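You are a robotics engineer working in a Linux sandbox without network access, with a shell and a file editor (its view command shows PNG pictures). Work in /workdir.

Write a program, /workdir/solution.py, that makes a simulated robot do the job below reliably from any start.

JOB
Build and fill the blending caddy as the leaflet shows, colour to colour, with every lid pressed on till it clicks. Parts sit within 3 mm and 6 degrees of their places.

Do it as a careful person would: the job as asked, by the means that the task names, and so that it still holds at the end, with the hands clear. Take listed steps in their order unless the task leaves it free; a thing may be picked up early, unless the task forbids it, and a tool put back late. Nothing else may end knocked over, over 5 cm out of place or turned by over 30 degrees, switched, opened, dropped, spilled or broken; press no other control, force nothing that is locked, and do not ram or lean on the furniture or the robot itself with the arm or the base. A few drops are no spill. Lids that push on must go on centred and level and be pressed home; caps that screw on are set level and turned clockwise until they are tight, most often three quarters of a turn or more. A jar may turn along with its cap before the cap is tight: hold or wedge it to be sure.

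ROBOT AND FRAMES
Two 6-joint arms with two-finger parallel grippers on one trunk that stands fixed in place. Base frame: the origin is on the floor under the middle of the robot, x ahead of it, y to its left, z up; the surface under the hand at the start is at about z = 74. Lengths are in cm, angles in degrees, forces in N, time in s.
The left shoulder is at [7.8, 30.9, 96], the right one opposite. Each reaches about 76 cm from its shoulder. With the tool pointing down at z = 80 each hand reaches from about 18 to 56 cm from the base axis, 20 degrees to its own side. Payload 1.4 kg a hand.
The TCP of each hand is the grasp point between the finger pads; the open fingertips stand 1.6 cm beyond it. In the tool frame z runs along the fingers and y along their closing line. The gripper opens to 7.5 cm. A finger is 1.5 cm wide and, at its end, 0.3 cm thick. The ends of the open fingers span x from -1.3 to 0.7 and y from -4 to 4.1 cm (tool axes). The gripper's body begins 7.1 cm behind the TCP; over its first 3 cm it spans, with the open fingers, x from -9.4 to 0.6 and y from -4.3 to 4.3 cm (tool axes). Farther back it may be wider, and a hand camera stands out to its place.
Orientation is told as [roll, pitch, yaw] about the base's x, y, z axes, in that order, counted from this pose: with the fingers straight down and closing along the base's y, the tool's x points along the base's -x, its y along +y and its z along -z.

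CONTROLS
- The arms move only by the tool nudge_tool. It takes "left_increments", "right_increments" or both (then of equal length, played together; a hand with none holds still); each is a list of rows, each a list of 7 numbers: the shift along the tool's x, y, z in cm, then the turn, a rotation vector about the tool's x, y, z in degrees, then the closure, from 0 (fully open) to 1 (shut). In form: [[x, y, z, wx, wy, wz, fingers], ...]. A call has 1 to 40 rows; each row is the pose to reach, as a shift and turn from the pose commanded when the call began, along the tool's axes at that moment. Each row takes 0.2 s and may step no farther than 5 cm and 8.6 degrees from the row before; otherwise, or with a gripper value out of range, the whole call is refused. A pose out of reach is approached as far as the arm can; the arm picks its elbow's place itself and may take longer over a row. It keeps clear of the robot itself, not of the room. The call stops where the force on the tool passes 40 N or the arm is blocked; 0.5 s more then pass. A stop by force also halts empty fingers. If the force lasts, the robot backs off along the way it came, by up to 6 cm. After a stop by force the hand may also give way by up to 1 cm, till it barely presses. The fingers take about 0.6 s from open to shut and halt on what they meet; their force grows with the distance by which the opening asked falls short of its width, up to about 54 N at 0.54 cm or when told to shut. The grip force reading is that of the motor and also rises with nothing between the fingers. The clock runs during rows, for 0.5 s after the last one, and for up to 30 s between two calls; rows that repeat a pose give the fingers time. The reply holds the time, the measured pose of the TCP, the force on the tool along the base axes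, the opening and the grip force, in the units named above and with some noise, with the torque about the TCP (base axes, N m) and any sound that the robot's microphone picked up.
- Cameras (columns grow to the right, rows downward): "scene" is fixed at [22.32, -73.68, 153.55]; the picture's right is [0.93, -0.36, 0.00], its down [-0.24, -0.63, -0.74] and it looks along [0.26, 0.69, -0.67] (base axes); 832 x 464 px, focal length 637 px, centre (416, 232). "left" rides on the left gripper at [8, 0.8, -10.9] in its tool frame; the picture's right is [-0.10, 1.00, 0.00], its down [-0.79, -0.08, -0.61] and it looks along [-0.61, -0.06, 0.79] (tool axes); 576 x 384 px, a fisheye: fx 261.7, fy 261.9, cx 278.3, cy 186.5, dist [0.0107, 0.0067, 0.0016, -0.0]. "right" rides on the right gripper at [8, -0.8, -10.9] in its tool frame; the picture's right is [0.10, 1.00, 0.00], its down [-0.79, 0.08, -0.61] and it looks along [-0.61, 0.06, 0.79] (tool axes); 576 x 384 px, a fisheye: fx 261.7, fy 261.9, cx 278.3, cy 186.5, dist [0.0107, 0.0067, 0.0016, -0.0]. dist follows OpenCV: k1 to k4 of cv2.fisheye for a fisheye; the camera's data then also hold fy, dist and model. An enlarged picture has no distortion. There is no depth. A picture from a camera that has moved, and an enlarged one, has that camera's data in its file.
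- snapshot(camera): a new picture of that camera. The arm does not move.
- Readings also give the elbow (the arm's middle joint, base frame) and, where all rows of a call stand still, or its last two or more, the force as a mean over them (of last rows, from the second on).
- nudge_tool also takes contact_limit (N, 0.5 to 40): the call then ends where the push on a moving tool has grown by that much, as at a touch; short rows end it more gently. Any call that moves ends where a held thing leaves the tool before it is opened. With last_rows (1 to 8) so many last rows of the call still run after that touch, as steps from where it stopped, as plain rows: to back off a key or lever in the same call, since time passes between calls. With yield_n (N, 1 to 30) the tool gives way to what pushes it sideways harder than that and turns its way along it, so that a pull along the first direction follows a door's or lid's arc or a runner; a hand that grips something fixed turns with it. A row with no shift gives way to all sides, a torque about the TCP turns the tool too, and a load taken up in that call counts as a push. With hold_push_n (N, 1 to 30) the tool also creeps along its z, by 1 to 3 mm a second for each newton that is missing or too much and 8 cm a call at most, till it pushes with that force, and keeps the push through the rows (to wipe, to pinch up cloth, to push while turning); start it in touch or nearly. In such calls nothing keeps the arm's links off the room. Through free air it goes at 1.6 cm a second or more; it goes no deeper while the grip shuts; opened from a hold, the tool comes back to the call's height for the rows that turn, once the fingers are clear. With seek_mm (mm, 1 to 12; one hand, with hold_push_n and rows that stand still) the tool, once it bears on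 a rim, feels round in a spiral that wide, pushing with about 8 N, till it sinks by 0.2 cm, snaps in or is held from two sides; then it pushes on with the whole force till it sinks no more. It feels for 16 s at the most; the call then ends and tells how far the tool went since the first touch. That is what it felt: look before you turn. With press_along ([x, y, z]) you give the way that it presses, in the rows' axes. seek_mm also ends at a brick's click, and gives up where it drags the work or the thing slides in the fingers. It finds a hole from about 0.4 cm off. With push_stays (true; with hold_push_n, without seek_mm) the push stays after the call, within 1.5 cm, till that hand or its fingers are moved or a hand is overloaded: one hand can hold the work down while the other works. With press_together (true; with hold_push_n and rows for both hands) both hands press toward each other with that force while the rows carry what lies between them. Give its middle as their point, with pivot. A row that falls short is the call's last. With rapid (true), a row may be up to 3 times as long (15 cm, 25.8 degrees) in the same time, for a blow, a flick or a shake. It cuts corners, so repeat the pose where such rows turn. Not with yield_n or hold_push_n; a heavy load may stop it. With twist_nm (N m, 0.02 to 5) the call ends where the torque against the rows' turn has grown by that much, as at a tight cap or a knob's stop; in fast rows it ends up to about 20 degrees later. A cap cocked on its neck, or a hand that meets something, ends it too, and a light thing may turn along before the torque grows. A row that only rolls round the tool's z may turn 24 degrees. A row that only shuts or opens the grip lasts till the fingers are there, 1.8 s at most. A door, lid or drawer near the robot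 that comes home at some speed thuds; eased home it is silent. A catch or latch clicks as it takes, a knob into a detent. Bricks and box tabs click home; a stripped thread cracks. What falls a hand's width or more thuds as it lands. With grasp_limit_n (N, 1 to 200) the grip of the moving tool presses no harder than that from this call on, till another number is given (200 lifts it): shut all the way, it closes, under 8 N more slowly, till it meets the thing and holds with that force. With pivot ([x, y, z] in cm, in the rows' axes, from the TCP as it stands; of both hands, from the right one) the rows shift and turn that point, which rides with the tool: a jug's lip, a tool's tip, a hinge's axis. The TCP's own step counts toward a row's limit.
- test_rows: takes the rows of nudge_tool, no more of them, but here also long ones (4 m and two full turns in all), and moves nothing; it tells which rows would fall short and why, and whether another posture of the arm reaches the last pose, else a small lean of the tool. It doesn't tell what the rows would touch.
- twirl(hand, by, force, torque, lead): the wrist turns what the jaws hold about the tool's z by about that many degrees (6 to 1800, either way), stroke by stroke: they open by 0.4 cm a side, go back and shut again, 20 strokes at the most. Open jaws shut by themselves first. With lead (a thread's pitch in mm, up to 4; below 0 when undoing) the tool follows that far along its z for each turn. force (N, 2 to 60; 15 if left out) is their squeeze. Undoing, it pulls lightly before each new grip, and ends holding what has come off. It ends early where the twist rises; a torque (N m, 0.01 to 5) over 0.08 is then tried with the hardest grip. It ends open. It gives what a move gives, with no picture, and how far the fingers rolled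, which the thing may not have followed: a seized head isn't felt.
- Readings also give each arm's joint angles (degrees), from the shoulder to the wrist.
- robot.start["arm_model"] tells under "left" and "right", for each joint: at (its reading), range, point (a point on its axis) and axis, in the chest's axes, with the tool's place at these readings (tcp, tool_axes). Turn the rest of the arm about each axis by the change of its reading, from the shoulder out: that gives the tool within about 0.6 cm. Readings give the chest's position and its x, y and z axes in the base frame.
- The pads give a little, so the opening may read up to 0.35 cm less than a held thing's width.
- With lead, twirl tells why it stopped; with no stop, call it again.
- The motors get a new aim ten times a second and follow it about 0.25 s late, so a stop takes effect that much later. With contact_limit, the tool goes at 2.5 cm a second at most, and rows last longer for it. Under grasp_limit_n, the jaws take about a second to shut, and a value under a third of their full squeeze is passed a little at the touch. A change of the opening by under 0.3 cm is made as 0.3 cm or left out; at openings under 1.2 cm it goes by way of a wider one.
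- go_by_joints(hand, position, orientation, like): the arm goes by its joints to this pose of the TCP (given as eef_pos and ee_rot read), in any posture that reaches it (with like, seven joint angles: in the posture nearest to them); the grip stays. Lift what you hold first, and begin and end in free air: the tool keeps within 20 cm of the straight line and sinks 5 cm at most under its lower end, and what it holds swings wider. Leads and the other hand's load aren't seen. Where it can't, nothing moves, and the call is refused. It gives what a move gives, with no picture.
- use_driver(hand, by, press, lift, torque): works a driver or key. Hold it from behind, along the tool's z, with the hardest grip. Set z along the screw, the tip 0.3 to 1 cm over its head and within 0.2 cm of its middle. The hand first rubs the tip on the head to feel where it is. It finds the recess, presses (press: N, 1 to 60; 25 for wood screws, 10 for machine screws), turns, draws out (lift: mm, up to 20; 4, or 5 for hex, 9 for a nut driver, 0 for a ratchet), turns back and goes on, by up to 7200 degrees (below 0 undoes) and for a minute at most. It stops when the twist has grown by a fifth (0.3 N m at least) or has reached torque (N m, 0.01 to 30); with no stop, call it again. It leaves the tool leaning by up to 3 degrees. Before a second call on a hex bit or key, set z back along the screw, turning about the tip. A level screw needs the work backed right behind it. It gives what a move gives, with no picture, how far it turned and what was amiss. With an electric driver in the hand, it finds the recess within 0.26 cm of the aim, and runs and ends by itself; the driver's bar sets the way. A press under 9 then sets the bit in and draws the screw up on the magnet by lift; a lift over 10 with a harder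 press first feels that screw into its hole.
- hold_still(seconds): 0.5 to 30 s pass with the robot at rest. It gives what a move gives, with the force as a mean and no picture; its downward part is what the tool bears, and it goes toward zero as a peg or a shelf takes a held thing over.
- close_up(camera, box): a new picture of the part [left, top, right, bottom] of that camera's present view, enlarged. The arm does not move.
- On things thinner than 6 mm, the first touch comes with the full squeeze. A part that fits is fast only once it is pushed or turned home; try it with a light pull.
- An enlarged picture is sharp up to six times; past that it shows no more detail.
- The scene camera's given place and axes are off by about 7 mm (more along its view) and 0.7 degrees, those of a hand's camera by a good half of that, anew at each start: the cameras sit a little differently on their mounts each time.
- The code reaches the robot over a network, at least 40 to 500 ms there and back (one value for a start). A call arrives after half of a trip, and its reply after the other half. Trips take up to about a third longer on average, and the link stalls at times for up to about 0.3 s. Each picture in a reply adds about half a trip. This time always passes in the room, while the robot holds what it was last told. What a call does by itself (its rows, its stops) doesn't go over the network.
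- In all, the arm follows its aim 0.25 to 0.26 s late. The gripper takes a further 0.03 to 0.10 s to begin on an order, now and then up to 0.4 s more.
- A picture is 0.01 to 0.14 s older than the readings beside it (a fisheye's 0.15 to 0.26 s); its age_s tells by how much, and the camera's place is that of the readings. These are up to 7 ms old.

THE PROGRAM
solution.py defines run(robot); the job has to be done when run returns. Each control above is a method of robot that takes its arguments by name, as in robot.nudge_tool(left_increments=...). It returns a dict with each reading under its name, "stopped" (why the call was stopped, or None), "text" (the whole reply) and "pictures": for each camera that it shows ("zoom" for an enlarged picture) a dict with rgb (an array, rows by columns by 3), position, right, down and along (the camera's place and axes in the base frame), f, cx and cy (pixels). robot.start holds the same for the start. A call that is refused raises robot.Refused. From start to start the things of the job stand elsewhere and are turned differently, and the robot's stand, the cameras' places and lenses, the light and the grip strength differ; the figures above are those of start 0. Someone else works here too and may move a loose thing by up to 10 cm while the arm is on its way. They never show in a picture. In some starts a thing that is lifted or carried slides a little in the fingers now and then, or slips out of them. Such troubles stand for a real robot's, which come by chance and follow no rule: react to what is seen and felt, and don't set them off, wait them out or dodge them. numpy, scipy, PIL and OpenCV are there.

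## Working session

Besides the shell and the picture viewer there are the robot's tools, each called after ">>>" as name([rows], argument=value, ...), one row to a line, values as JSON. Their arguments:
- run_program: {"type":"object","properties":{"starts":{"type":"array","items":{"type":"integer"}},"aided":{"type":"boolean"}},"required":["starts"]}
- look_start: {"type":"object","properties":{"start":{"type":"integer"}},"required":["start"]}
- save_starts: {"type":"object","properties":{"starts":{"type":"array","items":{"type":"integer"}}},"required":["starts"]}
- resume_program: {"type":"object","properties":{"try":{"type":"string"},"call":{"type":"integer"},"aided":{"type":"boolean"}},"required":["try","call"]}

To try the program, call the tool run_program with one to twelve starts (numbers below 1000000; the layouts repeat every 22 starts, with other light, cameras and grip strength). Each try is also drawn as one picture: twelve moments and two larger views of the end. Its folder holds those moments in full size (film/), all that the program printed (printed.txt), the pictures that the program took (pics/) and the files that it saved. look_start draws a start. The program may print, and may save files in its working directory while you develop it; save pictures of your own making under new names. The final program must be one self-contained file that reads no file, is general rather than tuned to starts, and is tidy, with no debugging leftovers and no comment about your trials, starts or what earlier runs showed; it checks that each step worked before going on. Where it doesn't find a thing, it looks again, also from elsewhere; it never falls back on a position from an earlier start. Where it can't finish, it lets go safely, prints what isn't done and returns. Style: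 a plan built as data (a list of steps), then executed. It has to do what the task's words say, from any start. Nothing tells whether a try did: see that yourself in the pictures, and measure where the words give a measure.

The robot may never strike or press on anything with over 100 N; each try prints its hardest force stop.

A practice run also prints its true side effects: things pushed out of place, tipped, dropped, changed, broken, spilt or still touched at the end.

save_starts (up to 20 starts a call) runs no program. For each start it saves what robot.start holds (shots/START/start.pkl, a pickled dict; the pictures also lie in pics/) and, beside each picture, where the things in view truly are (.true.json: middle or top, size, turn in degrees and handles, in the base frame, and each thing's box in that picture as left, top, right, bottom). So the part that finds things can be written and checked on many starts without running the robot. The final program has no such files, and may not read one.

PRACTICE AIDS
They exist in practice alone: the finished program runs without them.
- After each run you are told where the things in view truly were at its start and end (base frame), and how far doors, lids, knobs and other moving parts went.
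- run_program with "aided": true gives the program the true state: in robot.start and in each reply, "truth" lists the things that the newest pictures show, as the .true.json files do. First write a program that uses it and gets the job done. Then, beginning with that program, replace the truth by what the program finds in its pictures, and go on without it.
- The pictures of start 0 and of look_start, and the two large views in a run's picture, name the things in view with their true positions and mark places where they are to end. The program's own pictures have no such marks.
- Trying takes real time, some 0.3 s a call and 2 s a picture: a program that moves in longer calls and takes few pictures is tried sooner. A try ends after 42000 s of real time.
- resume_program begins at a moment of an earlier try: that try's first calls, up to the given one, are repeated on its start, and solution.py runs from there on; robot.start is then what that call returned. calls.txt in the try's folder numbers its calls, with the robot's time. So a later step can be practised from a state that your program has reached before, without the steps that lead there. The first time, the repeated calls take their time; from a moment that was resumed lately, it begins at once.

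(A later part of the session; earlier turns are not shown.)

```bash
cd /workdir; cat src/40_chain.py src/45_hand.py src/50_arm.py src/55_parts.py
```

```text
# ---------------------------------------------------------------- kinematics

# Joints: azimuth, shoulder, elbow, wrist pitch, wrist yaw, roll.
SHOULDER, UPPER_ARM, FOREARM, CRANK, WRIST = 2.0, 26.4, 25.225, rad(13.76), 7.4
WRIST_TO_TCP = np.array([4.4, 0, 16.63])
LOWEST, HIGHEST = rad([-140, -88, 2, -88, -88, -118]), rad([140, 118, 175, 88, 88, 118])
DOWN = np.diag([-1.0, 1.0, -1.0])


def chain(root, q):
    """The tool's pose, and a point on and the direction of each joint's axis."""
    out = np.array([math.cos(q[0]), math.sin(q[0]), 0])
    across = np.array([-out[1], out[0], 0])
    pitch = q[1] + q[2] + q[3]
    points = [root, root + SHOULDER * out]
    for length, angle in ((UPPER_ARM, q[1]), (FOREARM, q[1] + q[2] - CRANK), (WRIST, pitch)):
        points.append(points[-1] + length * (math.sin(angle) * out + math.cos(angle) * Z))
    wrist = rot(Z * q[0]) @ rot(Y * pitch)
    R = wrist @ rot(X * q[4]) @ rot(Z * q[5])
    axes = [Z, across, across, across, wrist[:, 0], R[:, 2]]
    return pose(R, points[-1] + R @ WRIST_TO_TCP), np.array(points + points[-1:]), np.array(axes)


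def jacobian(root, q):
    T, points, axes = chain(root, q)
    return np.vstack([np.cross(axes, T[:3, 3] - points).T, axes.T])


def solve(root, T):
    """The joints for a pose of the tool; out of reach, the elbow comes out straight."""
    x, y, z = T[:3, 3] - T[:3, :3] @ WRIST_TO_TCP - root
    azimuth = math.atan2(y, x)
    M = rot(-Z * azimuth) @ T[:3, :3]
    pitch = math.atan2(M[0, 2], M[2, 2]) % (2 * math.pi)
    r, z = math.hypot(x, y) - SHOULDER - WRIST * math.sin(pitch), z - WRIST * math.cos(pitch)
    bend = math.acos(max(-1, min(1, (r * r + z * z - UPPER_ARM ** 2 - FOREARM ** 2) / (2 * UPPER_ARM * FOREARM))))
    shoulder = math.atan2(r, z) - math.atan2(FOREARM * math.sin(bend), UPPER_ARM + FOREARM * math.cos(bend))
    return np.array([azimuth, shoulder, bend + CRANK, pitch - shoulder - bend - CRANK,
                     -math.asin(max(-1, min(1, M[1, 2]))), math.atan2(M[1, 0], M[1, 1])])


def slack(q):
    """How far the joints stay from their stops, and the elbow from being straight."""
    return min((q - LOWEST).min(), (HIGHEST - q).min(), (q[2] - CRANK) / 4)


# ---------------------------------------------------------------- the hand

OPEN = 7.5
# Cuts through a finger: z, back x, front x, thickness.
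FINGER = ((1.6, -0.55, 0.65, 0.25), (-1.2, -3.1, 0.65, 0.72), (-3.4, -5.0, 0.65, 1.6), (-5.3, -9.4, 0.65, 2.35),
          (-6.9, -9.4, 0.65, 2.35))
FINGERTIP = np.array([(-0.55, 0, 1.6), (0.65, 0, 1.6)])
# Where the robot keeps its hands from going: its stand and the mounts of its shoulders.
TRUNK = [hull(corners((35, 120, 60), (0, 0, 57)))] + [hull(corners((40, 14, 24), (0, y, 90))) for y in (-31, 31)]


@functools.lru_cache(256)
def hand_shape(gap):
    """The hand in the tool's frame. Its solids leave out the camera, whose view they block."""
    cuts = [np.array([(x, gap / 2 + y, z) for x in (back, front) for y in (0, thick)])
            for z, back, front, thick in FINGER]
    pieces = [np.vstack(pair) * (1, side, 1) for pair in zip(cuts, cuts[1:]) for side in (1, -1)]
    pieces += [corners((10.2, 8.8, 3), (-4.4, 0, -7.9)), corners((7.6, 5.8, 12), (-5.4, 0, -15))]
    shape = Shape()
    for piece in pieces:
        shape.solid(piece)
    shape.done()
    camera = [corners((3.2, 4.6, 3.2), (8.5, 0, -11.8)), corners((8, 1, 1), (3, 0, -12))]
    points = [skin(piece, 0.7 if k < 2 else 2.5) for k, piece in enumerate(pieces + camera)]
    shape.points = np.unique(np.vstack(points).round(2), axis=0)
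    return shape


def fingers_shape(gap):
    """The outline of the fingers as the hand's own camera sees it."""
    shape, face = Shape(0.15), unit(X - Z)
    edges = (((0.70, 2.06, -4.5), (0.66, 0.80, -1.4), Y), ((0.62, 0.70, -0.8), (0.65, 0.27, 1.45), Y),
             ((-0.52, -0.025, 1.4), (-3.75, 0.12, -2.5), -Y), ((0.6, 0.02, 1.44), (0.6, 0.18, 1.44), Z))
    for mirror in np.array([(1, 1, 1), (1, -1, 1)]):
        for start, end, out in edges:
            shape.line((start + Y * gap / 2) * mirror, (end + Y * gap / 2) * mirror, face, out * mirror,
                       PAINT, "dark", weight=4 if out is Z else 1)
    return shape.done()


def pinch(tips, yaw, pitch, bite):
    """The tool's pose with the fingertips reaching down to a point and gripping the stretch above it."""
    T = pose(rot(Z * yaw) @ rot(Y * pitch) @ DOWN, tips) @ shift((-0.05, 0, bite / 2 - 1.6))
    return raised(T, tips[2] - apply(T, FINGERTIP)[:, 2].min())


# ---------------------------------------------------------------- the arms

REST = rad([35, 0, 100, 70, 0, 0])
STIFFNESS = np.array([400, 400, 450, 27, 27, 27])  # N m per radian


class Arm:
    """One arm with its camera. Poses are true ones: the readings corrected by what the camera has seen."""

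    def __init__(self, robot, side):
        self.robot, self.side = robot, side
        self.sign = 1 if side == "left" else -1
        self.root = np.add(robot.start["arm_model"][side]["point"][0], robot.start["chest position"])
        self.root[2] += robot.start["arm_model"][side]["point"][1][2] - robot.start["arm_model"][side]["point"][0][2]
        self.lens = robot.start["pictures"][side]
        self.offsets, self.mount, self.mount_share, self.white = np.zeros(6), np.eye(4), 0.0, None
        self.closure, self.width, self.heard = 0.0, 0.0, ""
        self.read(robot.start)
        self.camera = inv(self.as_read) @ camera_pose(self.lens)
        self.aim = self.q.copy()

    def read(self, reply):
        self.reply = reply
        angles = reply[self.side + "_ee_rot"]
        self.as_read = pose(Rotation.from_euler("xyz", angles, degrees=True).as_matrix() @ DOWN,
                            reply[self.side + "_eef_pos"])
        self.q = solve(self.root, self.as_read)
        self.gap = reply[self.side + "_finger_gap"]
        self.force = np.array(reply.get(self.side + "_mean force", reply[self.side + "_wrist_force"]))
        self.heard += "".join(line for line in reply["text"].splitlines() if line.startswith("heard"))

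    def pose_at(self, q):
        return chain(self.root, q + self.offsets)[0]

    @property
    def T(self):
        return self.pose_at(self.q)

    def joints(self, T):
        return solve(self.root, T) - self.offsets

    def posture(self, q):
        """A posture that is told for the left arm, mirrored for the right one."""
        return q * (self.sign, 1, 1, 1, self.sign, self.sign)

    def play(self, path, **options):
        """Sends joint aims, one for each row."""
        for first in range(0, len(path), 40):
            back = inv(chain(self.root, self.aim)[0])
            steps = [back @ chain(self.root, q)[0] for q in path[first:first + 40]]
            rows = [[*map(float, np.r_[S[:3, 3], deg(rotvec(S[:3, :3])), self.closure])] for S in steps]
            try:
                reply = self.robot.nudge_tool(**{self.side + "_increments": rows}, **options)
            except self.robot.Refused as refusal:
                raise Trouble(f"a move was refused: {refusal}") from None
            self.read(reply)
            self.aim = np.array(path[first:first + 40][-1])
            if reply["stopped"] or "out of reach" in reply["text"]:
                self.aim = self.q.copy()
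                raise Trouble(reply["stopped"] or "a pose is out of reach")

    def ramp(self, start, end, pace):
        """Rows from one posture to another, eased at both ends; pace is the longest step in cm."""
        poses = [chain(self.root, q)[0] for q in np.linspace(start, end, 9)]
        steps = np.array([between(a, b) for a, b in zip(poses, poses[1:])])
        length = 8 * max(norm(steps[:, :3], axis=1).max() / pace, norm(steps[:, 3:], axis=1).max() / rad(7.5))
        speeds = np.minimum(1, 0.4 * (1 + np.minimum(*[np.arange(int(length) + 3)[::k] for k in (1, -1)])))
        return list(start + np.outer(np.cumsum(speeds) / speeds.sum(), end - start))

    def swing(self, postures, pace=3.5, rest=2):
        path = []
        for q in postures:
            path += self.ramp(path[-1] if path else self.aim, q, pace)
        self.play(path + path[-1:] * rest)

    def glide(self, T, pace=0.8, rest=3, lead=1.0, **options):
        """A straight move, which keeps this much of the lead that the aim has over the joints."""
        start, step, ahead = self.T, between(self.T, T), self.aim - self.q
        count = int(max(norm(step[:3]) / pace, norm(step[3:]) / rad(4), abs(1 - lead) * norm(ahead) / rad(4))) + 1
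        path = [self.joints(moved(start, step * t)) + ahead * (1 + (lead - 1) * t)
                for t in np.arange(1, count + 1) / count]
        self.play(path + path[-1:] * rest, **options)

    def settle(self, T, point, tolerance, tries=4):
        """Works off what friction leaves, until a point of the tool is that close to where T has it."""
        for _ in range(tries):
            step = between(self.T @ shift(point), T @ shift(point))
            if norm(step * (1, 1, 0.5, 3, 3, 3)) < tolerance:
                break
            self.play([self.aim + 0.8 * (self.joints(T) - self.q)] * 3)

    def open_to(self, gap):
        self.closure = float(np.clip(1 - gap / OPEN, 0, 1))
        self.play([self.aim] * 4)

    def grip(self, width, squeeze):
        self.closure, self.width = 1.0, width
        self.play([self.aim] * 7, grasp_limit_n=squeeze)
        if not -0.4 < self.gap - width < 0.3:
            raise Trouble(f"the fingers stopped at {self.gap:.1f} cm instead of {width:.1f}")

    def torques(self, q, force):
        """What the joints bear, in N m, while the fingertips exert this force."""
        lever = 1.6 * self.pose_at(q)[:3, 2]
        return jacobian(self.root, q).T @ np.r_[force, np.cross(lever, force)] / 100

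    def look(self, points):
        """An enlarged picture from the hand's camera that holds these points."""
        rays = unit(apply(inv(self.T @ self.mount @ self.camera), np.atleast_2d(points)))
        pixels = unit(rays[:, :2]) * np.arccos(rays[:, 2:]) * self.lens["f"] + (self.lens["cx"], self.lens["cy"])
        size = np.array(self.lens["rgb"].shape[1::-1])
        low, high = np.clip(pixels.min(0), 0, size), np.clip(pixels.max(0), 0, size)
        half = np.clip((high - low).max() / 2 + 8, 48, 170)
        middle = np.clip((low + high) / 2, half, size - half)
        return self.enlarge(np.r_[middle - half, middle + half])

    def enlarge(self, box):
        picture = self.robot.close_up(camera=self.side, box=[int(round(edge)) for edge in box])["pictures"]["zoom"]
        if self.white is None:
            self.white = white_of(picture["rgb"])
        view = View(picture, self.white)
        view.q, view.gap, view.held_at = self.q.copy(), self.gap, inv(self.as_read) @ camera_pose(picture)
        return self.place(view)

    def place(self, view):
        """Puts the view's camera where the present calibration says that it was."""
        tool = self.pose_at(view.q)
        view.T = tool @ self.mount @ view.held_at
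        view.eye, view.covers = view.T[:3, 3], placed(hand_shape(round(view.gap, 1)).solids, tool)
        return view


# ---------------------------------------------------------------- the parts

# The base's origin is the middle of its top; that of every other part is the middle of its foot.
MAT, BASE_TOP = TABLE + 0.9, TABLE + 2.0
PITCH, POCKET_ROW, SLOT_ROW, SLOT_X = 4.2, -2.9, 3.3, 11.2
POCKET_DEPTH, SLOT_DEPTH, CUBE_BODY, SHOULDER_HEIGHT, HANDLE = 0.6, 1.3, 1.4, 7.6, 5.37
COLUMNS = {colour: (k - 2) * PITCH for k, colour in enumerate(COLOURS)}


def base_shape():
    shape = Shape(0.3)
    shape.block((0, 0, -1), (25.2, 13, 2), "any", foot=False, weight=0.3)
    for colour in sorted(COLUMNS, key=lambda colour: abs(COLUMNS[colour])):
        label = (COLUMNS[colour], -5.54, 0.03)
        shape.patch((COLUMNS[colour], POCKET_ROW, 0), (3.43, 3.43), "dark")
        shape.patch(label, (3, 1.2), colour)
        shape.tints.append((colour, corners((3, 1.2, 0.06), label)))
    for x in (-SLOT_X, SLOT_X):
        shape.patch((x, SLOT_ROW, 0), (1.085, 4.485), "dark")
    return shape.done()


def cube_shape(colour):
    shape = Shape(0.14)
    shape.block((0, 0, 0.7), (3.3, 3.3, 1.4), colour, radius=0.16)
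    shape.block((0, 0, 1.5), (2.71, 2.71, 0.6), "dark", radius=0.085, foot=False)
    shape.seam((0, 0, 1.4), (2.71, 2.71), "dark")
    shape.block((0, 0, 1.89), (2.39, 2.39, 0.38), colour, radius=0.06, foot=False)
    shape.seam((0, 0, 1.8), (2.39, 2.39), colour)
    return shape.done(colour)


def lid_shape(colour):
    shape = Shape(0.14)
    shape.block((0, 0, 0.55), (3.3, 3.3, 1.1), colour, radius=0.07)
    shape.disc((0, 0, 1.125), 1.054, "light")
    shape.disc((0, 0, 1.125), 0.742, "light", sign=-1)
    return shape.done(colour)


def upright_shape():
    shape = Shape(0.18)
    shape.block((0, 0, 3.8), (0.98, 4.39, 7.6), "wood")
    shape.block((0, 0, 8.2), (0.98, 1.98, 1.2), "wood", foot=False)
    return shape.done("wood")


def rail_shape():
    shape = Shape(0.25)
    shape.block((0, 0, 0.5), (24.8, 4.19, 1.0), "wood")
    for face, z in ((Z, 1), (-Z, 0)):
        for x in COLUMNS.values():
            shape.disc((x, 0, z), 0.845, "dark", face)
        for x in (-SLOT_X, SLOT_X):
            shape.patch((x, 0, z), (1.15, 2.1), "dark", face)
    return shape.done("wood")


def blender_shape(colour):
    shape = Shape(0.14)
    shape.drum(6.9, 7.5, 1.26, colour, (Z,))
    shape.drum(HANDLE, 6.9, 1.3, "wood", (-Z,))
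    for point, along, out in shape.around(Z * 6.9, 1.26):
        shape.add(point, along, out, -Z, PAINT, colour)
    for point, along, out in shape.around(Z * 0.02, 0.36):
        shape.add(point, along, -Z, out, CORNER, "dark")
    for low, high in (((1.0, 0.7), (2.3, 0.68)), ((2.3, 0.68), (3.6, 0.6)), ((3.6, 0.6), (4.4, 0.66))):
        shape.flank(low, high, "dark")
    shape.column(0.6, HANDLE, 0.59)
    shape.column(0, 0.6, 0.36)
    return shape.done(colour)


@dataclass(frozen=True)
class Kind:
    """How a sort of part is handled."""
    turns: int      # the number of ways round that it fits
    entry: float    # the height above its place at which it first meets the caddy
    foot: float     # the height of its foot where it is laid out
    pinches: tuple  # for each way to grip it: turn of the jaws, width, height of the fingertips, length gripped
    squeeze: float  # newtons
    rests: tuple    # for each way that it can lie on the table: its turn from upright, in degrees about x and y


CUBE = Kind(4, POCKET_DEPTH, MAT, ((0, 3.3, 0.6, 0.8),), 25, ((0, 0), (0, 90), (0, 180)))
LID = Kind(4, 0.68, MAT, ((0, 3.3, 0.22, 0.9),), 25, ((0, 0), (0, 90), (0, 180)))
UPRIGHT = Kind(2, SLOT_DEPTH, MAT, ((math.pi / 2, 0.98, 5.4, 2.0), (0, 4.39, 5.4, 2.0)), 35, ((0, 0), (0, 90), (90, 0)))
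RAIL = Kind(2, 1.2, MAT + 0.8, ((0, 4.19, -0.1, 1.2),), 45, ((0, 0),))
BLENDER = Kind(16, HANDLE, MAT + 1.4, ((0, 2.6, 5.75, 1.6),), 20, ((0, 82), (0, 180)))


@dataclass(eq=False)
class Part:
    """A part, its seat in the base's frame, what bears it there, and where it is: loose, in a hand or on the base."""
    name: str
    kind: Kind
    shape: Shape
    seat: np.ndarray
    support: str = ""
    local: np.ndarray = None
    carrier: object = None
    last: np.ndarray = None  # where it was when it went missing
    fast: bool = False       # it has been seen to sit in its place, and a lid has clicked

    @property
    def T(self):
        return self.local if self.carrier is None else self.carrier.T @ self.local

    def put(self, T, carrier=None):
        self.local, self.carrier = T if carrier is None else inv(carrier.T) @ T, carrier

    def lose(self):
        self.last, self.fast = self.middle, False
        self.put(None)

    @property
    def centre(self):
        return self.shape.vertices[0].mean(0)

    @property
    def middle(self):
        return apply(self.T, self.centre)

    def surroundings(self, margin):
        """The corners of a box that is larger than the part by a margin."""
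        low, high = self.shape.points.min(0), self.shape.points.max(0)
        return apply(self.T, corners(high - low + 2 * margin * np.array((1, 1, 0.3)), (low + high) / 2))

    def rests(self):
        """Its poses in each way of lying, with its middle over the origin and its lowest point level with it."""
        turns = [pose(rot(rad((*angles, 0)))) @ shift(-self.centre) for angles in self.kind.rests]
        return [raised(T, -apply(T, self.shape.points)[:, 2].min()) for T in turns]


def kit():
    """The parts that go on the base."""
    rail_height = SHOULDER_HEIGHT - SLOT_DEPTH
    for colour, x in COLUMNS.items():
        yield Part(f"{colour} cube", CUBE, cube_shape(colour), shift((x, POCKET_ROW, -POCKET_DEPTH)))
    for colour, x in COLUMNS.items():
        yield Part(f"{colour} lid", LID, lid_shape(colour), shift((x, POCKET_ROW, CUBE_BODY - POCKET_DEPTH)),
                   f"{colour} cube")
    for name, x in (("first upright", -SLOT_X), ("second upright", SLOT_X)):
        yield Part(name, UPRIGHT, upright_shape(), shift((x, SLOT_ROW, -SLOT_DEPTH)))
    yield Part("rail", RAIL, rail_shape(), shift((0, SLOT_ROW, rail_height)))
    for colour, x in COLUMNS.items():
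        yield Part(f"{colour} blender", BLENDER, blender_shape(colour), shift((x, SLOT_ROW, rail_height + 1 - HANDLE)),
                   "rail")
```

```bash
cd /workdir; cat src/60_scene.py src/70_planner.py
```

```text
# ---------------------------------------------------------------- the table

CELL = 0.5
GRID = np.stack(np.meshgrid(np.arange(14, 72, CELL), np.arange(-62, 62, CELL), 0.0, indexing="ij"), -1)[:, :, 0]


def cell_of(points):
    return np.clip(np.rint((points[..., :2] - GRID[0, 0, :2]) / CELL), 0, np.array(GRID.shape[:2]) - 1).astype(int)


def footprint(points, margin=0.0):
    """The cells of the map that lie under these points' hull or within a margin of it."""
    mask = np.ones(GRID.shape[:2], np.uint8)
    cv2.fillConvexPoly(mask, cv2.convexHull(cell_of(points)[:, ::-1].astype(np.int32)), 0)
    return cv2.distanceTransform(mask, cv2.DIST_L2, 5) * CELL <= margin


def depth_in(mask):
    """For each cell, how far it lies inside the mask (below zero: outside)."""
    inner, outer = (cv2.distanceTransform(m.astype(np.uint8), cv2.DIST_L2, 5) for m in (mask, ~mask))
    return (inner - outer + np.where(mask, -0.5, 0.5)) * CELL


def vote(views, height, test):
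    """For each cell, in what share of the views that show it its colour at this height passes the test."""
    points, yes, total = GRID + Z * height, 0, 0
    for view in views:
        steep = unit(view.eye - points)[..., 2] > 0.5
        seen = steep & view.shows(points.reshape(-1, 3)).reshape(steep.shape)
        yes, total = yes + seen * test(view.colours(points)), total + seen
    return yes / np.maximum(total, 1)


def slab(points, margin, top):
    """The smallest level box round these points, as a shape and its pose."""
    centre, size, angle = cv2.minAreaRect(points[:, :2].astype(np.float32))
    size = np.r_[np.add(size, 2 * margin), top - TABLE]
    return box(size, (0, 0, -size[2] / 2)), flat(*centre, top, rad(angle))


class Scene:
    """What is known of the things on the table."""

    def __init__(self):
        self.base = Part("base", None, base_shape(), np.eye(4))
        self.parts = {part.name: part for part in kit()}
        self.trays, self.rack = [], []
        self.bare = self.mats = self.table = np.ones(GRID.shape[:2], bool)

    def chart(self, views):
        """Finds the trays, the bare table round the base, and so the table's extent."""
        mat = depth_in(vote(views, MAT, lambda hsv: likeness(hsv, "mat") > 0.5) > 0.45) > 0.7
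        count, labels = cv2.connectedComponents((depth_in(mat) > -4).astype(np.uint8))
        mats = [GRID[mat & (labels == k)] for k in range(1, count)]
        self.trays, self.mats = [slab(cells, 1.3, MAT) for cells in mats if len(cells) * CELL ** 2 > 60], mat
        plain = vote(views, TABLE, lambda hsv: (hsv[..., 1] < 0.13) & (hsv[..., 2] > 0.36)) > 0.45
        plain |= footprint(apply(self.base.T, self.base.shape.points), 1.0)
        labels = cv2.connectedComponents((depth_in(plain) > 1).astype(np.uint8))[1]
        self.bare = depth_in(labels == labels[tuple(cell_of(self.base.T[:3, 3]))]) > -1.2
        trays = [apply(T, shape.points) for shape, T in self.trays]
        self.table = footprint(np.vstack([GRID[self.bare], *trays]), 0.0)
        for points in trays:
            self.bare &= ~footprint(points)

    def loose(self, without=()):
        return [part for part in self.parts.values()
                if part.carrier is None and part.local is not None and part not in without]

    def seat_of(self, part):
        """A part's seat in the base's frame, moved along with the part that is to bear it."""
        support = self.parts.get(part.support)
        if support is None or support.carrier is not self.base:
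            return part.seat
        return levelled(support.local, 0) @ inv(levelled(support.seat, 0)) @ part.seat

    def caddy(self, without=()):
        """The base and what has been set on it, as one shape."""
        parts = [part for part in self.parts.values() if part.carrier is self.base and part not in without]
        return joined([(self.base.shape, np.eye(4))] + [(part.shape, part.local) for part in parts])

    def ground(self):
        """What fingertips may come very close to."""
        base = [(self.base.shape, self.base.T)] if self.base.local is not None else []
        return joined([(TABLETOP, np.eye(4))] + base + self.trays + self.rack)

    def things(self, without=()):
        """The parts that are in no hand."""
        parts = self.loose(without)
        parts += [part for part in self.parts.values() if part.carrier is self.base and part not in without]
        return joined([(TABLETOP, shift(-9 * Z))] + [(part.shape, part.T) for part in parts])

    def fixtures(self, without=()):
        """The solids of the parts that are in no hand, and of the rack."""
        return self.things(without).solids[1:] + [solid for shape, T in self.rack for solid in placed(shape.solids, T)]

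    def blockers(self, without=()):
        """The solids that may hide a part from a camera."""
        there = self.base.local is not None and self.base not in without
        return self.fixtures(without) + (placed(self.base.shape.solids, self.base.T) if there else [])

    def taken(self, points, without=()):
        """Which of these points are in or just over another known thing."""
        solids = self.fixtures(without)
        return np.min([outside(points, solid) for solid in solids] or [np.full(len(points), 9)], axis=0) < 0.25

    def vacant(self, cells, without=()):
        """For each cell of the map, how far it lies inside these cells and from the loose parts."""
        cells = cells & self.table & (GRID[..., 0] > 20)
        for part in self.loose(without):
            cells = cells & ~footprint(apply(part.T, part.shape.points), 0.5)
        return depth_in(cells)

    def clearings(self, part):
        """Spots near a part's seat where there is room to lay it down, each with the map of that room."""
        seat, spots = (self.base.T @ part.seat)[:3, 3], []
        beside = ~footprint(apply(self.base.T, self.base.shape.points), 0.5)
        for cells, height in ((self.bare, TABLE), (self.mats, MAT)):
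            depth = self.vacant(cells & beside, [part])
            spots += [(spot + Z * height, depth) for spot in GRID[::8, ::8][depth[::8, ::8] > 3.2]]
        return sorted(spots, key=lambda entry: norm(entry[0] - seat))[:24]

    def lying(self, part, T):
        """The ways in which a small part seen at T may lie: flat, or leaning on the edge of a tray."""
        for shape, tray in self.trays:
            local, half = apply(inv(tray), T[:3, 3])[:2], shape.points[:, :2].max(0)
            out = local - np.clip(local, 1 - half, half - 1)
            if norm(out) < 3.5:
                leaning = turned(levelled(T, TABLE + 0.65), np.cross(Z, unit(tray[:3, :2] @ out)) * rad(20), T[:3, 3])
                return [levelled(T, MAT)] + [leaning] * int(norm(out) > 0) + [levelled(T, TABLE)] * int(norm(out) > 2)
        return [levelled(T, TABLE)]

    def posts(self, views):
        """The likeliest poses of boards that stand on a tray, by where all views see wood at several heights."""
        wood = np.mean([vote(views, MAT + height, lambda hsv: likeness(hsv, "wood")) for height in (2, 3.5, 5, 6.5)], 0)
        free = (depth_in(self.mats) > -3) & ~self.taken((GRID + Z * (MAT + 3)).reshape(-1, 3)).reshape(wood.shape)
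        yaws, board, found = rad(np.arange(0, 180, 10)), np.linspace(-2 * Y, 2 * Y, 7), []
        cells = GRID[free]
        scores = np.array([sum(weight * wood[tuple(cell_of(cells[:, None] + (board + X * x) @ rot(Z * yaw).T).T)].mean(0)
                               for x, weight in ((0, 1), (-2, -0.3), (2, -0.3))) for yaw in yaws])
        while len(found) < 5 and scores.size and scores.max() > 0.3:
            k, cell = np.unravel_index(scores.argmax(), scores.shape)
            found.append(flat(*cells[cell, :2], MAT, yaws[k]))
            scores[:, norm(cells - cells[cell], axis=1) < 4] = 0
        return found

    def guesses(self, part, views, cells):
        """The merit, view and pose of each fit of a part that is worth a closer look."""
        rest, small = shift(Z * part.kind.foot), part.kind in (CUBE, LID)
        spots = GRID[cells]
        spots = spots[~self.taken(spots + apply(rest, part.centre), [part])]
        solids, fits = self.blockers([part]), []
        posts = self.posts(views) if part.kind is UPRIGHT else []
        if part.kind is BLENDER:
            solids = solids + [hull(corners((200, 200, 1), Z * (part.kind.foot + HANDLE - 0.9)))]
        for view in views:
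            for T in posts or candidates(view, part.shape, rest, spots, 2 if part.kind is RAIL else 4, solids):
                for guess in self.lying(part, T) if small else [T]:
                    found = fit(view, part.shape, guess, spread(0.4, 0.3, 5 if small else 1.5, 7), solids)
                    if found.good(0.4, 20):
                        fits.append((merit(found) - 0.005 * norm(view.eye - T[:3, 3]), view, found.T))
        return fits

    def spot(self, parts, views, cells):
        """Gives each of these parts the likeliest place on these cells that no other part has."""
        ranked = []
        for part in parts:
            part.put(None)
        for part in parts:
            fits = self.guesses(part, views, cells)
            for score, view, T in fits:
                backing = [s for s, other, U in fits if other is not view and norm(U[:2, 3] - T[:2, 3]) < 1.8]
                ranked.append((score + 0.4 * max(backing + [0.2]), part, T))
        for _, part, T in sorted(ranked, key=lambda entry: -entry[0]):
            if part.local is None and not self.taken(apply(T, part.centre)[None])[0]:
                part.put(T)

    def recognise(self, part, view, around, radius):
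        """The best fit in a near view of a part that may lie in any way within a radius of a point."""
        solids, spots = self.blockers([part]), GRID[self.table & (norm(GRID[..., :2] - around[:2], axis=2) < radius)]
        below = joined([(self.ground(), np.eye(4)), (self.things([part]), np.eye(4))])

        def tried(T):
            middle = apply(T, part.centre)
            sigma = hinged(np.eye(3), T[:3, 3] - middle) @ spread(0.3, 1, 6, 4 if part.kind is RAIL else 9)
            sigma[:3, 2] = 1.2 * unit(middle - view.eye)
            found = fit(view, part.shape, T, sigma, solids)
            afloat = max(room(below, part.shape, found.T), TABLE - apply(found.T, part.shape.points)[:, 2].min())
            found.share *= np.clip(1.6 - afloat, 0, 1) * (1 if tilt_of(found.T) < 0.5 else 0.93)
            found.share *= min(1, found.count / 120) if part.kind in (UPRIGHT, RAIL) else 1
            found.share *= not self.taken(apply(found.T, part.centre)[None], [part])[0] or part.kind is BLENDER
            return found

        fits = [Fit(np.eye(4))]
        for rest in [shift(Z * part.kind.foot)] + [raised(T, MAT) for T in part.rests() if tilt_of(T) > 0.5]:
            for T in candidates(view, part.shape, rest, spots, 2, solids):
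                yaws = range(0, 360, 180 if part.kind is UPRIGHT else 30) if 1 < tilt_of(T) < 2 else (0, 30, 60)
                yaws = yaws[:1] if part.kind is RAIL else yaws
                fits += [tried(turned(T, Z * rad(yaw), apply(T, part.centre))) for yaw in yaws]
            if max(fits, key=merit).good(0.88):
                break
        for _ in range(2):
            best = max(fits, key=merit)
            if best.good(0.3, 10) and not best.good(0.9):
                leans = [rot(Z * k * math.pi / 4) @ X * rad(8 if part.kind is RAIL else 20) for k in range(8)]
                fits += [tried(turned(best.T, lean, apply(best.T, part.centre))) for lean in leans]
        return max(fits, key=merit)

    def hints(self, part, views):
        """A few points at which wide views show something like a part that is lying in any way."""
        solids, fits, points = self.blockers([part]), [], []
        spots = GRID[self.table]
        rests = [shift(Z * part.kind.foot)] + [raised(T, MAT) for T in part.rests() if tilt_of(T) > 0.5]
        for view, rest in itertools.product(views, rests):
            for T in candidates(view, part.shape, rest, spots, 2, solids):
                fits.append(fit(view, part.shape, T, spread(0.5, 0.6, 5, 10), solids))
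        for found in sorted(fits, key=merit, reverse=True):
            point = apply(found.T, part.centre)
            if all(norm(point - other) > 5 for other in points):
                points.append(point)
        return points[:3]

    def spot_all(self, views):
        """Finds the rail, the blenders that hang side by side in their rack, and then the rest."""
        blenders = [part for part in self.parts.values() if part.kind is BLENDER]
        self.spot([self.parts["rail"]] + blenders, views, self.table)
        seen = {part: part.T[:3, 3] for part in blenders if part.local is not None}
        row = max(([part for part in seen if norm(seen[part] - point) < 20] for point in seen.values()), key=len, default=[])
        if len(row) > 2:
            self.spot([part for part in blenders if part not in row], views,
                      footprint(np.array([seen[part] for part in row]), 6))
            feet = np.array([part.T[:3, 3] for part in blenders if part.local is not None])
            along = np.linalg.svd(feet[:, :2] - feet[:, :2].mean(0))[2][0]
            top = flat(*feet[:, :2].mean(0), np.median(feet[:, 2]) + HANDLE, math.atan2(along[1], along[0]))
            self.rack = [(box((25, 4.4, 7), -3.5 * Z), top)]
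        self.spot([part for part in self.parts.values() if part.kind in (CUBE, LID, UPRIGHT)], views, self.table)


TABLETOP = box((200, 200, 10), (0, 0, TABLE - 5))


# ---------------------------------------------------------------- planning

CHANCE = np.random.default_rng(0)


@dataclass
class Grip:
    """A way to take a thing: the tool's pose in the thing's frame, and the gap before and after closing."""
    arm: Arm
    G: np.ndarray
    width: float
    opening: float
    cost: float


@dataclass
class Place:
    T: np.ndarray
    cost: float


def cost_of(option):
    return option.cost


def turns_of(kind):
    return [pose(rot(Z * 2 * math.pi * k / kind.turns)) for k in range(kind.turns)]


def nearest_turn(kind, T, like):
    """Of the poses that look the same as T, the one that is nearest to another."""
    return min((T @ turn for turn in turns_of(kind)), key=lambda U: norm(between(U, like)[3:]))


def depth_of(tool, part):
    """How far the fingertips reach below the top of a part."""
    return apply(part.T, part.shape.points)[:, 2].max() - apply(tool, FINGERTIP)[:, 2].min()


class Planner:
    """Judges poses and paths of a hand among the things that are there.

    Its margins grow with care; whim adds chance to its costs, so that a new try need not repeat a failed one.
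    """

    def __init__(self, scene, without=(), care=1.0, whim=0.0):
        self.scene, self.ground, self.things = scene, scene.ground(), scene.things(without)
        self.care, self.whim = care, whim

    def reaches(self, arm, q, gap):
        return (slack(q) > rad(3) * self.care
                and clearance(apply(chain(arm.root, q)[0], hand_shape(gap).points), TRUNK) > 0.6 * self.care - 0.3)

    def strain(self, arm, T, gap, lift):
        """How awkward it is to stand at T with this opening and to rise from there."""
        gap, postures = round(gap, 1), [arm.joints(T), arm.joints(raised(T, lift))]
        if not all(self.reaches(arm, q, gap) for q in postures):
            return math.inf
        hand = hand_shape(gap)
        clear = min(room(self.ground, hand, T) + 0.4, room(self.things, hand, T) + 0.3)
        if clear < 0.3 * self.care:
            return math.inf
        return (0.4 * (rad(12) / min(map(slack, postures))) ** 2 + (0.45 / clear) ** 3 + 0.2 * postures[0][5] ** 2
                + (tilt_of(T @ pose(DOWN)) / rad(25)) ** 2 + self.whim * CHANCE.random())

    def grips(self, arm, part):
        """The ways in which a hand can take a part as it lies."""
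        for (yaw, width, tips, bite), turn in itertools.product(part.kind.pinches, turns_of(part.kind)):
            frame = part.T @ turn @ flat(0, 0, tips + bite / 2, yaw)
            across = frame[:3, 1].copy()
            if abs(across[2]) > 0.6:
                continue
            ahead = unit(np.cross(across, Z))
            frame[:3, :3] = np.c_[ahead, across, np.cross(ahead, across)]
            for pitch in rad(np.arange(-60, 61, 5)):
                best = Grip(arm, None, width, 0, math.inf)
                for higher, spare in itertools.product((0, 0.25, 0.35 * bite), (1.4, 0.9, 0.6)):
                    T, cost = frame @ pinch(Z * (higher - bite / 2), 0, pitch, bite - higher), 0.4 / spare + 4 * higher
                    if slack(arm.joints(T)) < 0:
                        break
                    if cost + 0.3 < best.cost:
                        cost += self.strain(arm, T, width + spare, part.kind.entry + 2.5)
                        best = min(best, Grip(arm, inv(part.T) @ T, width, width + spare, cost), key=cost_of)
                if best.G is not None:
                    yield best

    def setting(self, arm, part, G, width):
        """The easiest way round in which a part held by G goes to its seat, in the base's frame."""
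        options, lift = [], 0.25 * (part.kind is CUBE)
        grazing = max(0, 0.6 - unit(apply(G, arm.camera[:3, 3]) - part.centre)[2]) * (part.kind in (CUBE, LID))
        for turn in turns_of(part.kind):
            seat = self.scene.seat_of(part) @ turn
            T = raised(self.scene.base.T @ seat, lift) @ G
            options.append(Place(seat, self.strain(arm, T, width + 0.5, part.kind.entry + 2) + 40 * grazing ** 2))
        return min(options, key=cost_of)

    def staging(self, arm, part, G, width):
        """The easiest pose, as nearly upright as may be, in which a part held by G is laid on the table."""
        best, seat = Place(None, math.inf), (self.scene.base.T @ part.seat)[:3, 3]
        for rest, turn in itertools.product(part.rests(), turns_of(part.kind)):
            drop = max(0, 0.1 - apply(rest @ turn @ G, hand_shape(round(width, 1)).points)[:, 2].min())
            if drop > 0.9 or tilt_of(rest @ turn @ G @ pose(DOWN)) > rad(65):
                continue
            for (spot, depth), yaw in itertools.product(self.clearings(part), range(0, 360, 30)):
                T = flat(*spot, rad(yaw)) @ rest @ turn
                cost = 40 * tilt_of(rest) + 10 * drop + 0.1 * norm(spot - seat)
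                if cost + 1 < best.cost and depth[tuple(cell_of(apply(T, part.shape.points)).T)].min() > 0.8:
                    cost += self.strain(arm, raised(T @ G, drop + 0.1), width + 0.6, 3)
                    best = min(best, Place(T, cost), key=cost_of)
        return best

    @functools.lru_cache(1)
    def clearings(self, part):
        return self.scene.clearings(part)

    def best_grip(self, arms, part):
        """The grip that takes a part to its seat most easily, or else to where it can be taken anew."""
        grips = sorted((grip for arm in arms for grip in self.grips(arm, part)), key=cost_of)
        for sequel in (self.setting, self.staging):
            best, least, known = None, math.inf, {}
            for grip in itertools.takewhile(lambda grip: grip.cost < least, grips):
                alike = (grip.arm.side, grip.width, *np.round(grip.G[2], 1))
                if alike not in known:
                    known[alike] = sequel(grip.arm, part, grip.G, grip.width).cost
                if grip.cost + known[alike] < least:
                    best, least = grip, grip.cost + known[alike]
            if best:
                return best
        raise Trouble(f"there is no way to take the {part.name} to its place")

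    def vantages(self, arms, point):
        """Postures in which a hand's camera looks down on a point, the easiest first and each from another side."""
        options, eyes = [], []
        for arm, yaw, pitch, height in itertools.product(arms, range(0, 360, 30), range(-45, 31, 15), (13, 18)):
            T = pinch(np.r_[point[:2], TABLE + 1], rad(yaw), rad(pitch), 0) @ shift(-Z * height)
            if room(self.things, hand_shape(OPEN), T) > 2.5:
                options.append((self.strain(arm, T, OPEN, 0) + 0.1 * height, arm, T))
        for cost, arm, T in sorted(options, key=lambda option: option[0]):
            eye = apply(T, arm.camera[:3, 3])
            if cost < math.inf and all(norm(eye - other) > 11 for other in eyes):
                eyes.append(eye)
                yield arm, arm.joints(T)

    def way(self, arm, goal, load=None):
        """The postures of the lowest clear way to a goal posture."""
        gap = round(max(arm.gap, OPEN * (1 - arm.closure)), 1)
        moving = joined([(hand_shape(gap), np.eye(4))] + ([(load.shape, load.local)] if load else []))
        fixed = joined([(self.ground, np.eye(4)), (self.things, np.eye(4))])

        def over(q, height):
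            T, out = arm.pose_at(q), rot(Z * q[0]) @ X
            tries = (arm.joints(shift(out * k + Z * max(0, height - T[2, 3])) @ T) for k in sorted(range(-12, 9), key=abs))
            return next((p for p in tries if self.reaches(arm, p, gap)), q)

        def clear(q):
            return room(fixed, moving, arm.pose_at(q)) if self.reaches(arm, q, gap) else -1

        ends = [room(fixed, moving, arm.pose_at(q)) for q in (arm.q, goal)]
        lowest = min(arm.T[2, 3], arm.pose_at(goal)[2, 3])
        for rise, roundabout in itertools.product((0, 1.5, 3, 5, 7.5, 10, 13, 17, 22), (0, 1)):
            way = [arm.q, over(arm.q, lowest + rise), over(goal, lowest + rise), goal]
            if roundabout:
                middle = arm.pose_at((way[1] + way[2]) / 2)
                way.insert(2, over(arm.joints(shift((5, 0, 0)) @ middle), lowest + rise))
            samples = [q for a, b in zip(way, way[1:]) for q in arm.ramp(a, b, 1.5) if norm(b - a) > 1e-3]
            needs = [min(1.5, *[0.8 * end + 0.4 * norm(between(arm.pose_at(q), arm.pose_at(p))[:2]) - 0.1
                                for end, p in zip(ends, (arm.q, goal))]) for q in samples]
            if all(clear(q) > need for q, need in zip(samples, needs)):
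                return [b for a, b in zip(way, way[1:]) if norm(b - a) > 1e-3] or [goal]
        raise Trouble("there is no clear way for the arm")


def way_for_base(scene, roots, heading):
    """Poses along which to slide the base, keeping about its heading, until each arm reaches its share with ease."""
    depth = scene.vacant(scene.bare)
    rim = np.vstack([np.linspace(a, b, 14) for a, b, _ in Shape().sides((0, 0, 0), np.array((25.2, 13)))])
    shares = (np.array([(x, POCKET_ROW, 0) for x in (-2 * PITCH, 2 * PITCH)]),
              np.array([(x, SLOT_ROW, 0) for x in (-SLOT_X, SLOT_X)]))
    start = np.r_[scene.base.T[:2, 3], yaw_of(scene.base.T)]

    def lay(points, places):
        c, s = np.cos(places[..., 2:]), np.sin(places[..., 2:])
        return np.stack([places[..., :1] + c * points[:, 0] - s * points[:, 1],
                         places[..., 1:2] + s * points[:, 0] + c * points[:, 1]], -1)

    def along(moves, count):
        t = np.linspace(0, 1, count + 1)[1:, None]
        return start + np.concatenate([moves[:, None, :3] * t, moves[:, None, :3] + moves[:, None, 3:] * t], 1)

    def cost(moves):
        places = along(moves, 8)
        cells = cell_of(lay(rim, places))
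        squeezed = np.maximum(0, np.linspace(0.2, 2, 16) - depth[cells[..., 0], cells[..., 1]].min(2))
        total = 30 * (squeezed ** 2).sum(1) + 0.5 * norm(moves.reshape(-1, 2, 3) * (1, 1, 25), axis=2).sum(1)
        total += 20 * np.maximum(0, deg(np.abs(wrap(places[:, -1, 2] - heading))) - 20)
        for points, root in zip(shares, roots):
            points = lay(points, places[:, -1])
            total += (np.maximum(0, norm(points - root[:2], axis=2) - 45) ** 2).sum(1)
            total += (np.maximum(0, 28 - points[..., 0]) ** 2).sum(1)
        return total

    random, sigma = np.random.default_rng(0), np.array([8, 4, 0.15] * 2)
    moves = np.vstack([np.zeros(6), random.normal((-6, 0, 0) * 2, sigma, (2500, 6))])
    for size in (0.4, 0.2, 0.1, 0.05):
        best = moves[np.argsort(cost(moves))[:20]]
        moves = np.vstack([best, np.repeat(best, 40, 0) + size * sigma * random.normal(size=(800, 6))])
    if cost(np.zeros((1, 6)))[0] < 1.3 * cost(best[:1])[0] + 40:
        return []
    return [flat(x, y, BASE_TOP, yaw) for x, y, yaw in along(best[:1], 6)[0]]
```

```bash
cd /workdir; cat src/75_hands.py
```

```text
# ---------------------------------------------------------------- looking

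LOOKOUTS = rad([[25, 8, 84, 85, 0, 0], [10, 28, 65, 75, 0, 0], [-16, 28, 65, 75, 0, 0], [-42, 28, 65, 75, 0, 0],
                [-32, 10, 84, 83, 0, 0]])
WIDE_BOX, FINGER_BOX = (110, 0, 446, 260), (180, 90, 376, 286)


class Hands:
    """Both arms: how they get about, and what they find out with their cameras."""

    def __init__(self, robot):
        self.arms = [Arm(robot, side) for side in ("left", "right")]
        self.scene = Scene()
        self.base = self.scene.base
        self.heading = 0.0
        self.setbacks = 0

    def planner(self, without=(), care=1.0):
        return Planner(self.scene, without, care, whim=2.0 * self.setbacks)

    def load(self, arm):
        return next((part for part in self.scene.parts.values() if part.carrier is arm), None)

    def park(self, arm):
        if norm(arm.aim - arm.posture(REST)) > 0.1:
            arm.swing(self.planner(care=0.3).way(arm, arm.posture(REST), self.load(arm)))

    def travel(self, arm, q):
        self.park(self.arms[arm is self.arms[0]])
        load = self.load(arm)
        arm.swing(self.planner(care=0.3).way(arm, q, load), pace=2.5 if load else 3.5, rest=3)

    def check_hold(self, arm):
        part = self.load(arm)
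        if part and arm.gap < arm.width - 0.5:
            part.lose()
            raise Trouble(f"the {part.name} has slipped from the hand")

    def back_off(self):
        """After a setback: lifts the hands clear, and gives up the place of whatever has left them."""
        for arm in self.arms:
            with contextlib.suppress(Trouble):
                arm.play([arm.aim] * 4)
            with contextlib.suppress(Trouble):
                self.check_hold(arm)
            if arm.T[2, 3] < TABLE + 18:
                with contextlib.suppress(Trouble):
                    arm.glide(raised(arm.T, 2 + (self.load(arm).kind.entry if self.load(arm) else 1)), lead=0)

    # ------------------------------------------------------------ from afar

    def sweep(self):
        """Wide views of the whole table, each with the arm that took it."""
        views = []
        for arm in self.arms:
            for q in LOOKOUTS + rad(CHANCE.normal(size=LOOKOUTS.shape) * (4, 1, 1, 0, 2, 8)) * min(self.setbacks, 1):
                arm.swing([arm.posture(q)], rest=3)
                views.append((arm, arm.enlarge(WIDE_BOX)))
                if arm.mount_share < 0.9 and q[0] < 0:
                    self.find_fingers(arm)
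            arm.swing([arm.posture(REST)])
        return views

    @staticmethod
    def find_fingers(arm):
        """Measures how the camera sits on the hand."""
        view = arm.enlarge(FINGER_BOX)
        view.T, view.eye, view.covers = view.held_at, view.held_at[:3, 3], []
        found = fit(view, fingers_shape(view.gap), np.eye(4), spread(0.4, 0.4, 0.25, 0.25))
        if found.good() and found.share > arm.mount_share:
            arm.mount, arm.mount_share = inv(found.T), found.share

    def find_base(self, view):
        """The best fit of the caddy anywhere in a view."""
        mounted = [part for part in self.scene.parts.values() if part.carrier is self.base]
        solids, caddy = self.scene.blockers(mounted + [self.base]), self.scene.caddy()
        fits = [fit(view, caddy, T, spread(0.8, 1.5, 3, 4), solids)
                for T in candidates(view, self.base.shape, shift(Z * BASE_TOP), GRID.reshape(-1, 3), 3)]
        return max(fits, key=lambda found: found.count, default=Fit(None))

    def calibrate(self, views):
        """Finds the offsets of the joints that make all views agree on one level base."""
        records = []
        for arm, view in views:
            found = self.find_base(arm.place(view))
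            if found.good(0.75, 150):
                doubt = 4 * np.linalg.inv(found.information + 1e-6 * np.eye(6)) + spread(0.1, 0.1, 0.25, 0.25) ** 2
                records.append((arm, view, inv(view.T) @ found.T, np.linalg.cholesky(np.linalg.inv(doubt)).T))
                self.base.put(found.T)
        if len({arm.side for arm, *_ in records}) < 2:
            raise Trouble("the base was not seen from both hands")

        def misses(x):
            self.arms[0].offsets, self.arms[1].offsets = x[:6], x[6:12]
            self.base.put(flat(x[12], x[13], BASE_TOP, x[14]))
            return np.concatenate([x[:12] / rad(2)] + [
                weight @ between(arm.pose_at(view.q) @ arm.mount @ view.held_at @ seen, self.base.T)
                for arm, view, seen, weight in records])

        first = np.r_[np.zeros(12), self.base.T[:2, 3], yaw_of(self.base.T)]
        misses(least_squares(misses, first, loss="soft_l1", f_scale=2).x)

    def survey(self):
        for arm in self.arms:
            arm.swing([arm.posture(REST)])
        views = self.sweep()
        if not all(arm.mount_share for arm in self.arms):
            raise Trouble("the fingers are not seen clearly")
        self.calibrate(views)
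        self.heading = yaw_of(self.base.T)
        views = [arm.place(view) for arm, view in views]
        self.scene.chart(views)
        self.scene.spot_all(views)

    def overlook(self, point, radius, count):
        """Views of the table round a point from several sides, each taken with an empty hand."""
        arms = [arm for arm in self.arms if not self.load(arm)]
        for arm, q in itertools.islice(self.planner().vantages(arms, point), count):
            self.travel(arm, q)
            yield arm.look(corners((2 * radius, 2 * radius, 0), (*point[:2], MAT)))

    def look_all_over(self):
        for arm in self.arms:
            self.park(arm)
        return [view for _, view in self.sweep()]

    def search(self, part):
        """Looks for a part round the place where it last was, and then wherever its colour shows."""
        def places():
            if part.last is not None:
                yield part.last, 14
            yield from ((point, 6) for point in self.scene.hints(part, self.look_all_over()))

        for point, radius in places():
            best = Fit(None)
            for view in self.overlook(point, radius, 3):
                best = max(best, self.scene.recognise(part, view, point, radius), key=merit)
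                if best.good(0.8, 40):
                    break
            if best.good(0.65):
                return part.put(best.T)
        raise Trouble(f"the {part.name} is not to be found")

    def search_base(self):
        """Looks for the base, if it has gone missing."""
        def views():
            yield from self.overlook(self.base.last, 20, 2)
            yield from self.look_all_over()

        if self.base.last is None:
            return
        for view in views():
            found = self.find_base(view)
            if found.good(0.75, 150):
                self.base.last = None
                return self.base.put(levelled(found.T, BASE_TOP))
        raise Trouble("the base is not to be found")

    # ------------------------------------------------------------ from near by

    def see_caddy(self, view, first, without=()):
        """Fits the caddy to a view: the first from this side, or one that follows it."""
        others = [part for part in (*map(self.load, self.arms), *without) if part]
        solids = [solid for part in others + self.scene.loose() for solid in placed(part.shape.solids, part.T)]
        guess, caddy = levelled(self.base.T, BASE_TOP) if first else self.base.T, self.scene.caddy(without)
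        sigmas = (spread(0.15, 0.15, 0.4, 0.4), spread(0.6, 0.4, 1, 1.5), spread(1.2, 0.5, 1.5, 4))
        best = Fit(None)
        for sigma in sigmas[1:] if first else sigmas[:2]:
            found = fit(view, caddy, guess, sigma, solids)
            best = found if found.share > best.share + 0.05 else best
            if best.good(0.7):
                break
        if not best.good(0.64 if first else 0.55):
            self.base.last = self.base.middle
            raise Trouble("the base is not where it was")
        self.base.put(best.T)

    def see_whole_caddy(self, arm, without=()):
        self.see_caddy(arm.look(apply(self.base.T, self.base.shape.points)), True, without)

    def see_held(self, view, part):
        """Fits a held part, which may have slid between the fingers or swung about their closing line."""
        arm, solids, best = part.carrier, self.scene.blockers(), Fit(None)
        self.check_hold(arm)
        steps = hinged(arm.T[:3, :3], part.T[:3, 3] - apply(arm.T, Z))
        for slide, swing in ((0.15, 2), (0.5, 10), (1, 25)):
            sigma = steps * (slide, 0.08, slide, rad(1), rad(swing), rad(1))
            best = max(best, fit(view, part.shape, part.T, sigma, solids, glare=0.3), key=merit)
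            if best.good(0.85, 20):
                break
        if not best.good(0.62, 20):
            raise Trouble(f"the {part.name} is not seen in the hand")
        part.put(best.T, arm)

    def see_loose(self, view, part):
        """Fits a loose part to a near view; says whether it is there."""
        solids = self.scene.blockers([part])
        sigma = spread(0.5, 0.3, 4 if part.kind in (CUBE, LID) else 1.2, 2 if part.kind is RAIL else 6)
        best = fit(view, part.shape, part.T, sigma, solids)
        if not best.good(0.7 if part.kind in (BLENDER, UPRIGHT) else 0.85):
            best = max(best, self.scene.recognise(part, view, part.middle, 3.5), key=merit)
        if best.good(0.62, 45):
            part.put(nearest_turn(part.kind, fit(view, part.shape, best.T, 0.5 * sigma, solids, False).T, part.T))
        return best.good(0.62, 45)

    def see_neighbours(self, view, part):
        for other in self.scene.loose([part]):
            if other.kind is not RAIL and norm(other.middle - part.middle) < 9 and view.shows(other.middle)[0]:
                found = fit(view, other.shape, other.T, spread(0.6, 0.3, 3, 6), self.scene.blockers([other]))
                if found.good(0.8, 40):
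                    other.put(found.T)

    def see_seated(self, view, part):
        """Fits a part that has been set on the caddy; gives the fit and how far it is from its seat."""
        self.see_caddy(view, False, [part])
        solids, seat = self.scene.blockers([part]), self.base.T @ self.scene.seat_of(part)
        steps = hinged(np.eye(3), part.T[:3, 3] - part.middle)
        found = fit(view, part.shape, part.T, steps @ spread(0.12, 0.15, 1.5, 1.5), solids, glare=0.2)
        if not found.good(0.85):
            loose = fit(view, part.shape, part.T, steps @ spread(0.3, 0.4, 6, 4), solids, glare=0.2)
            found = loose if loose.share > found.share + 0.1 else found
        found.T = nearest_turn(part.kind, found.T, seat)
        return found, between(seat, found.T) * (1, 1, 1, 1, 1, part.kind is not BLENDER)
```

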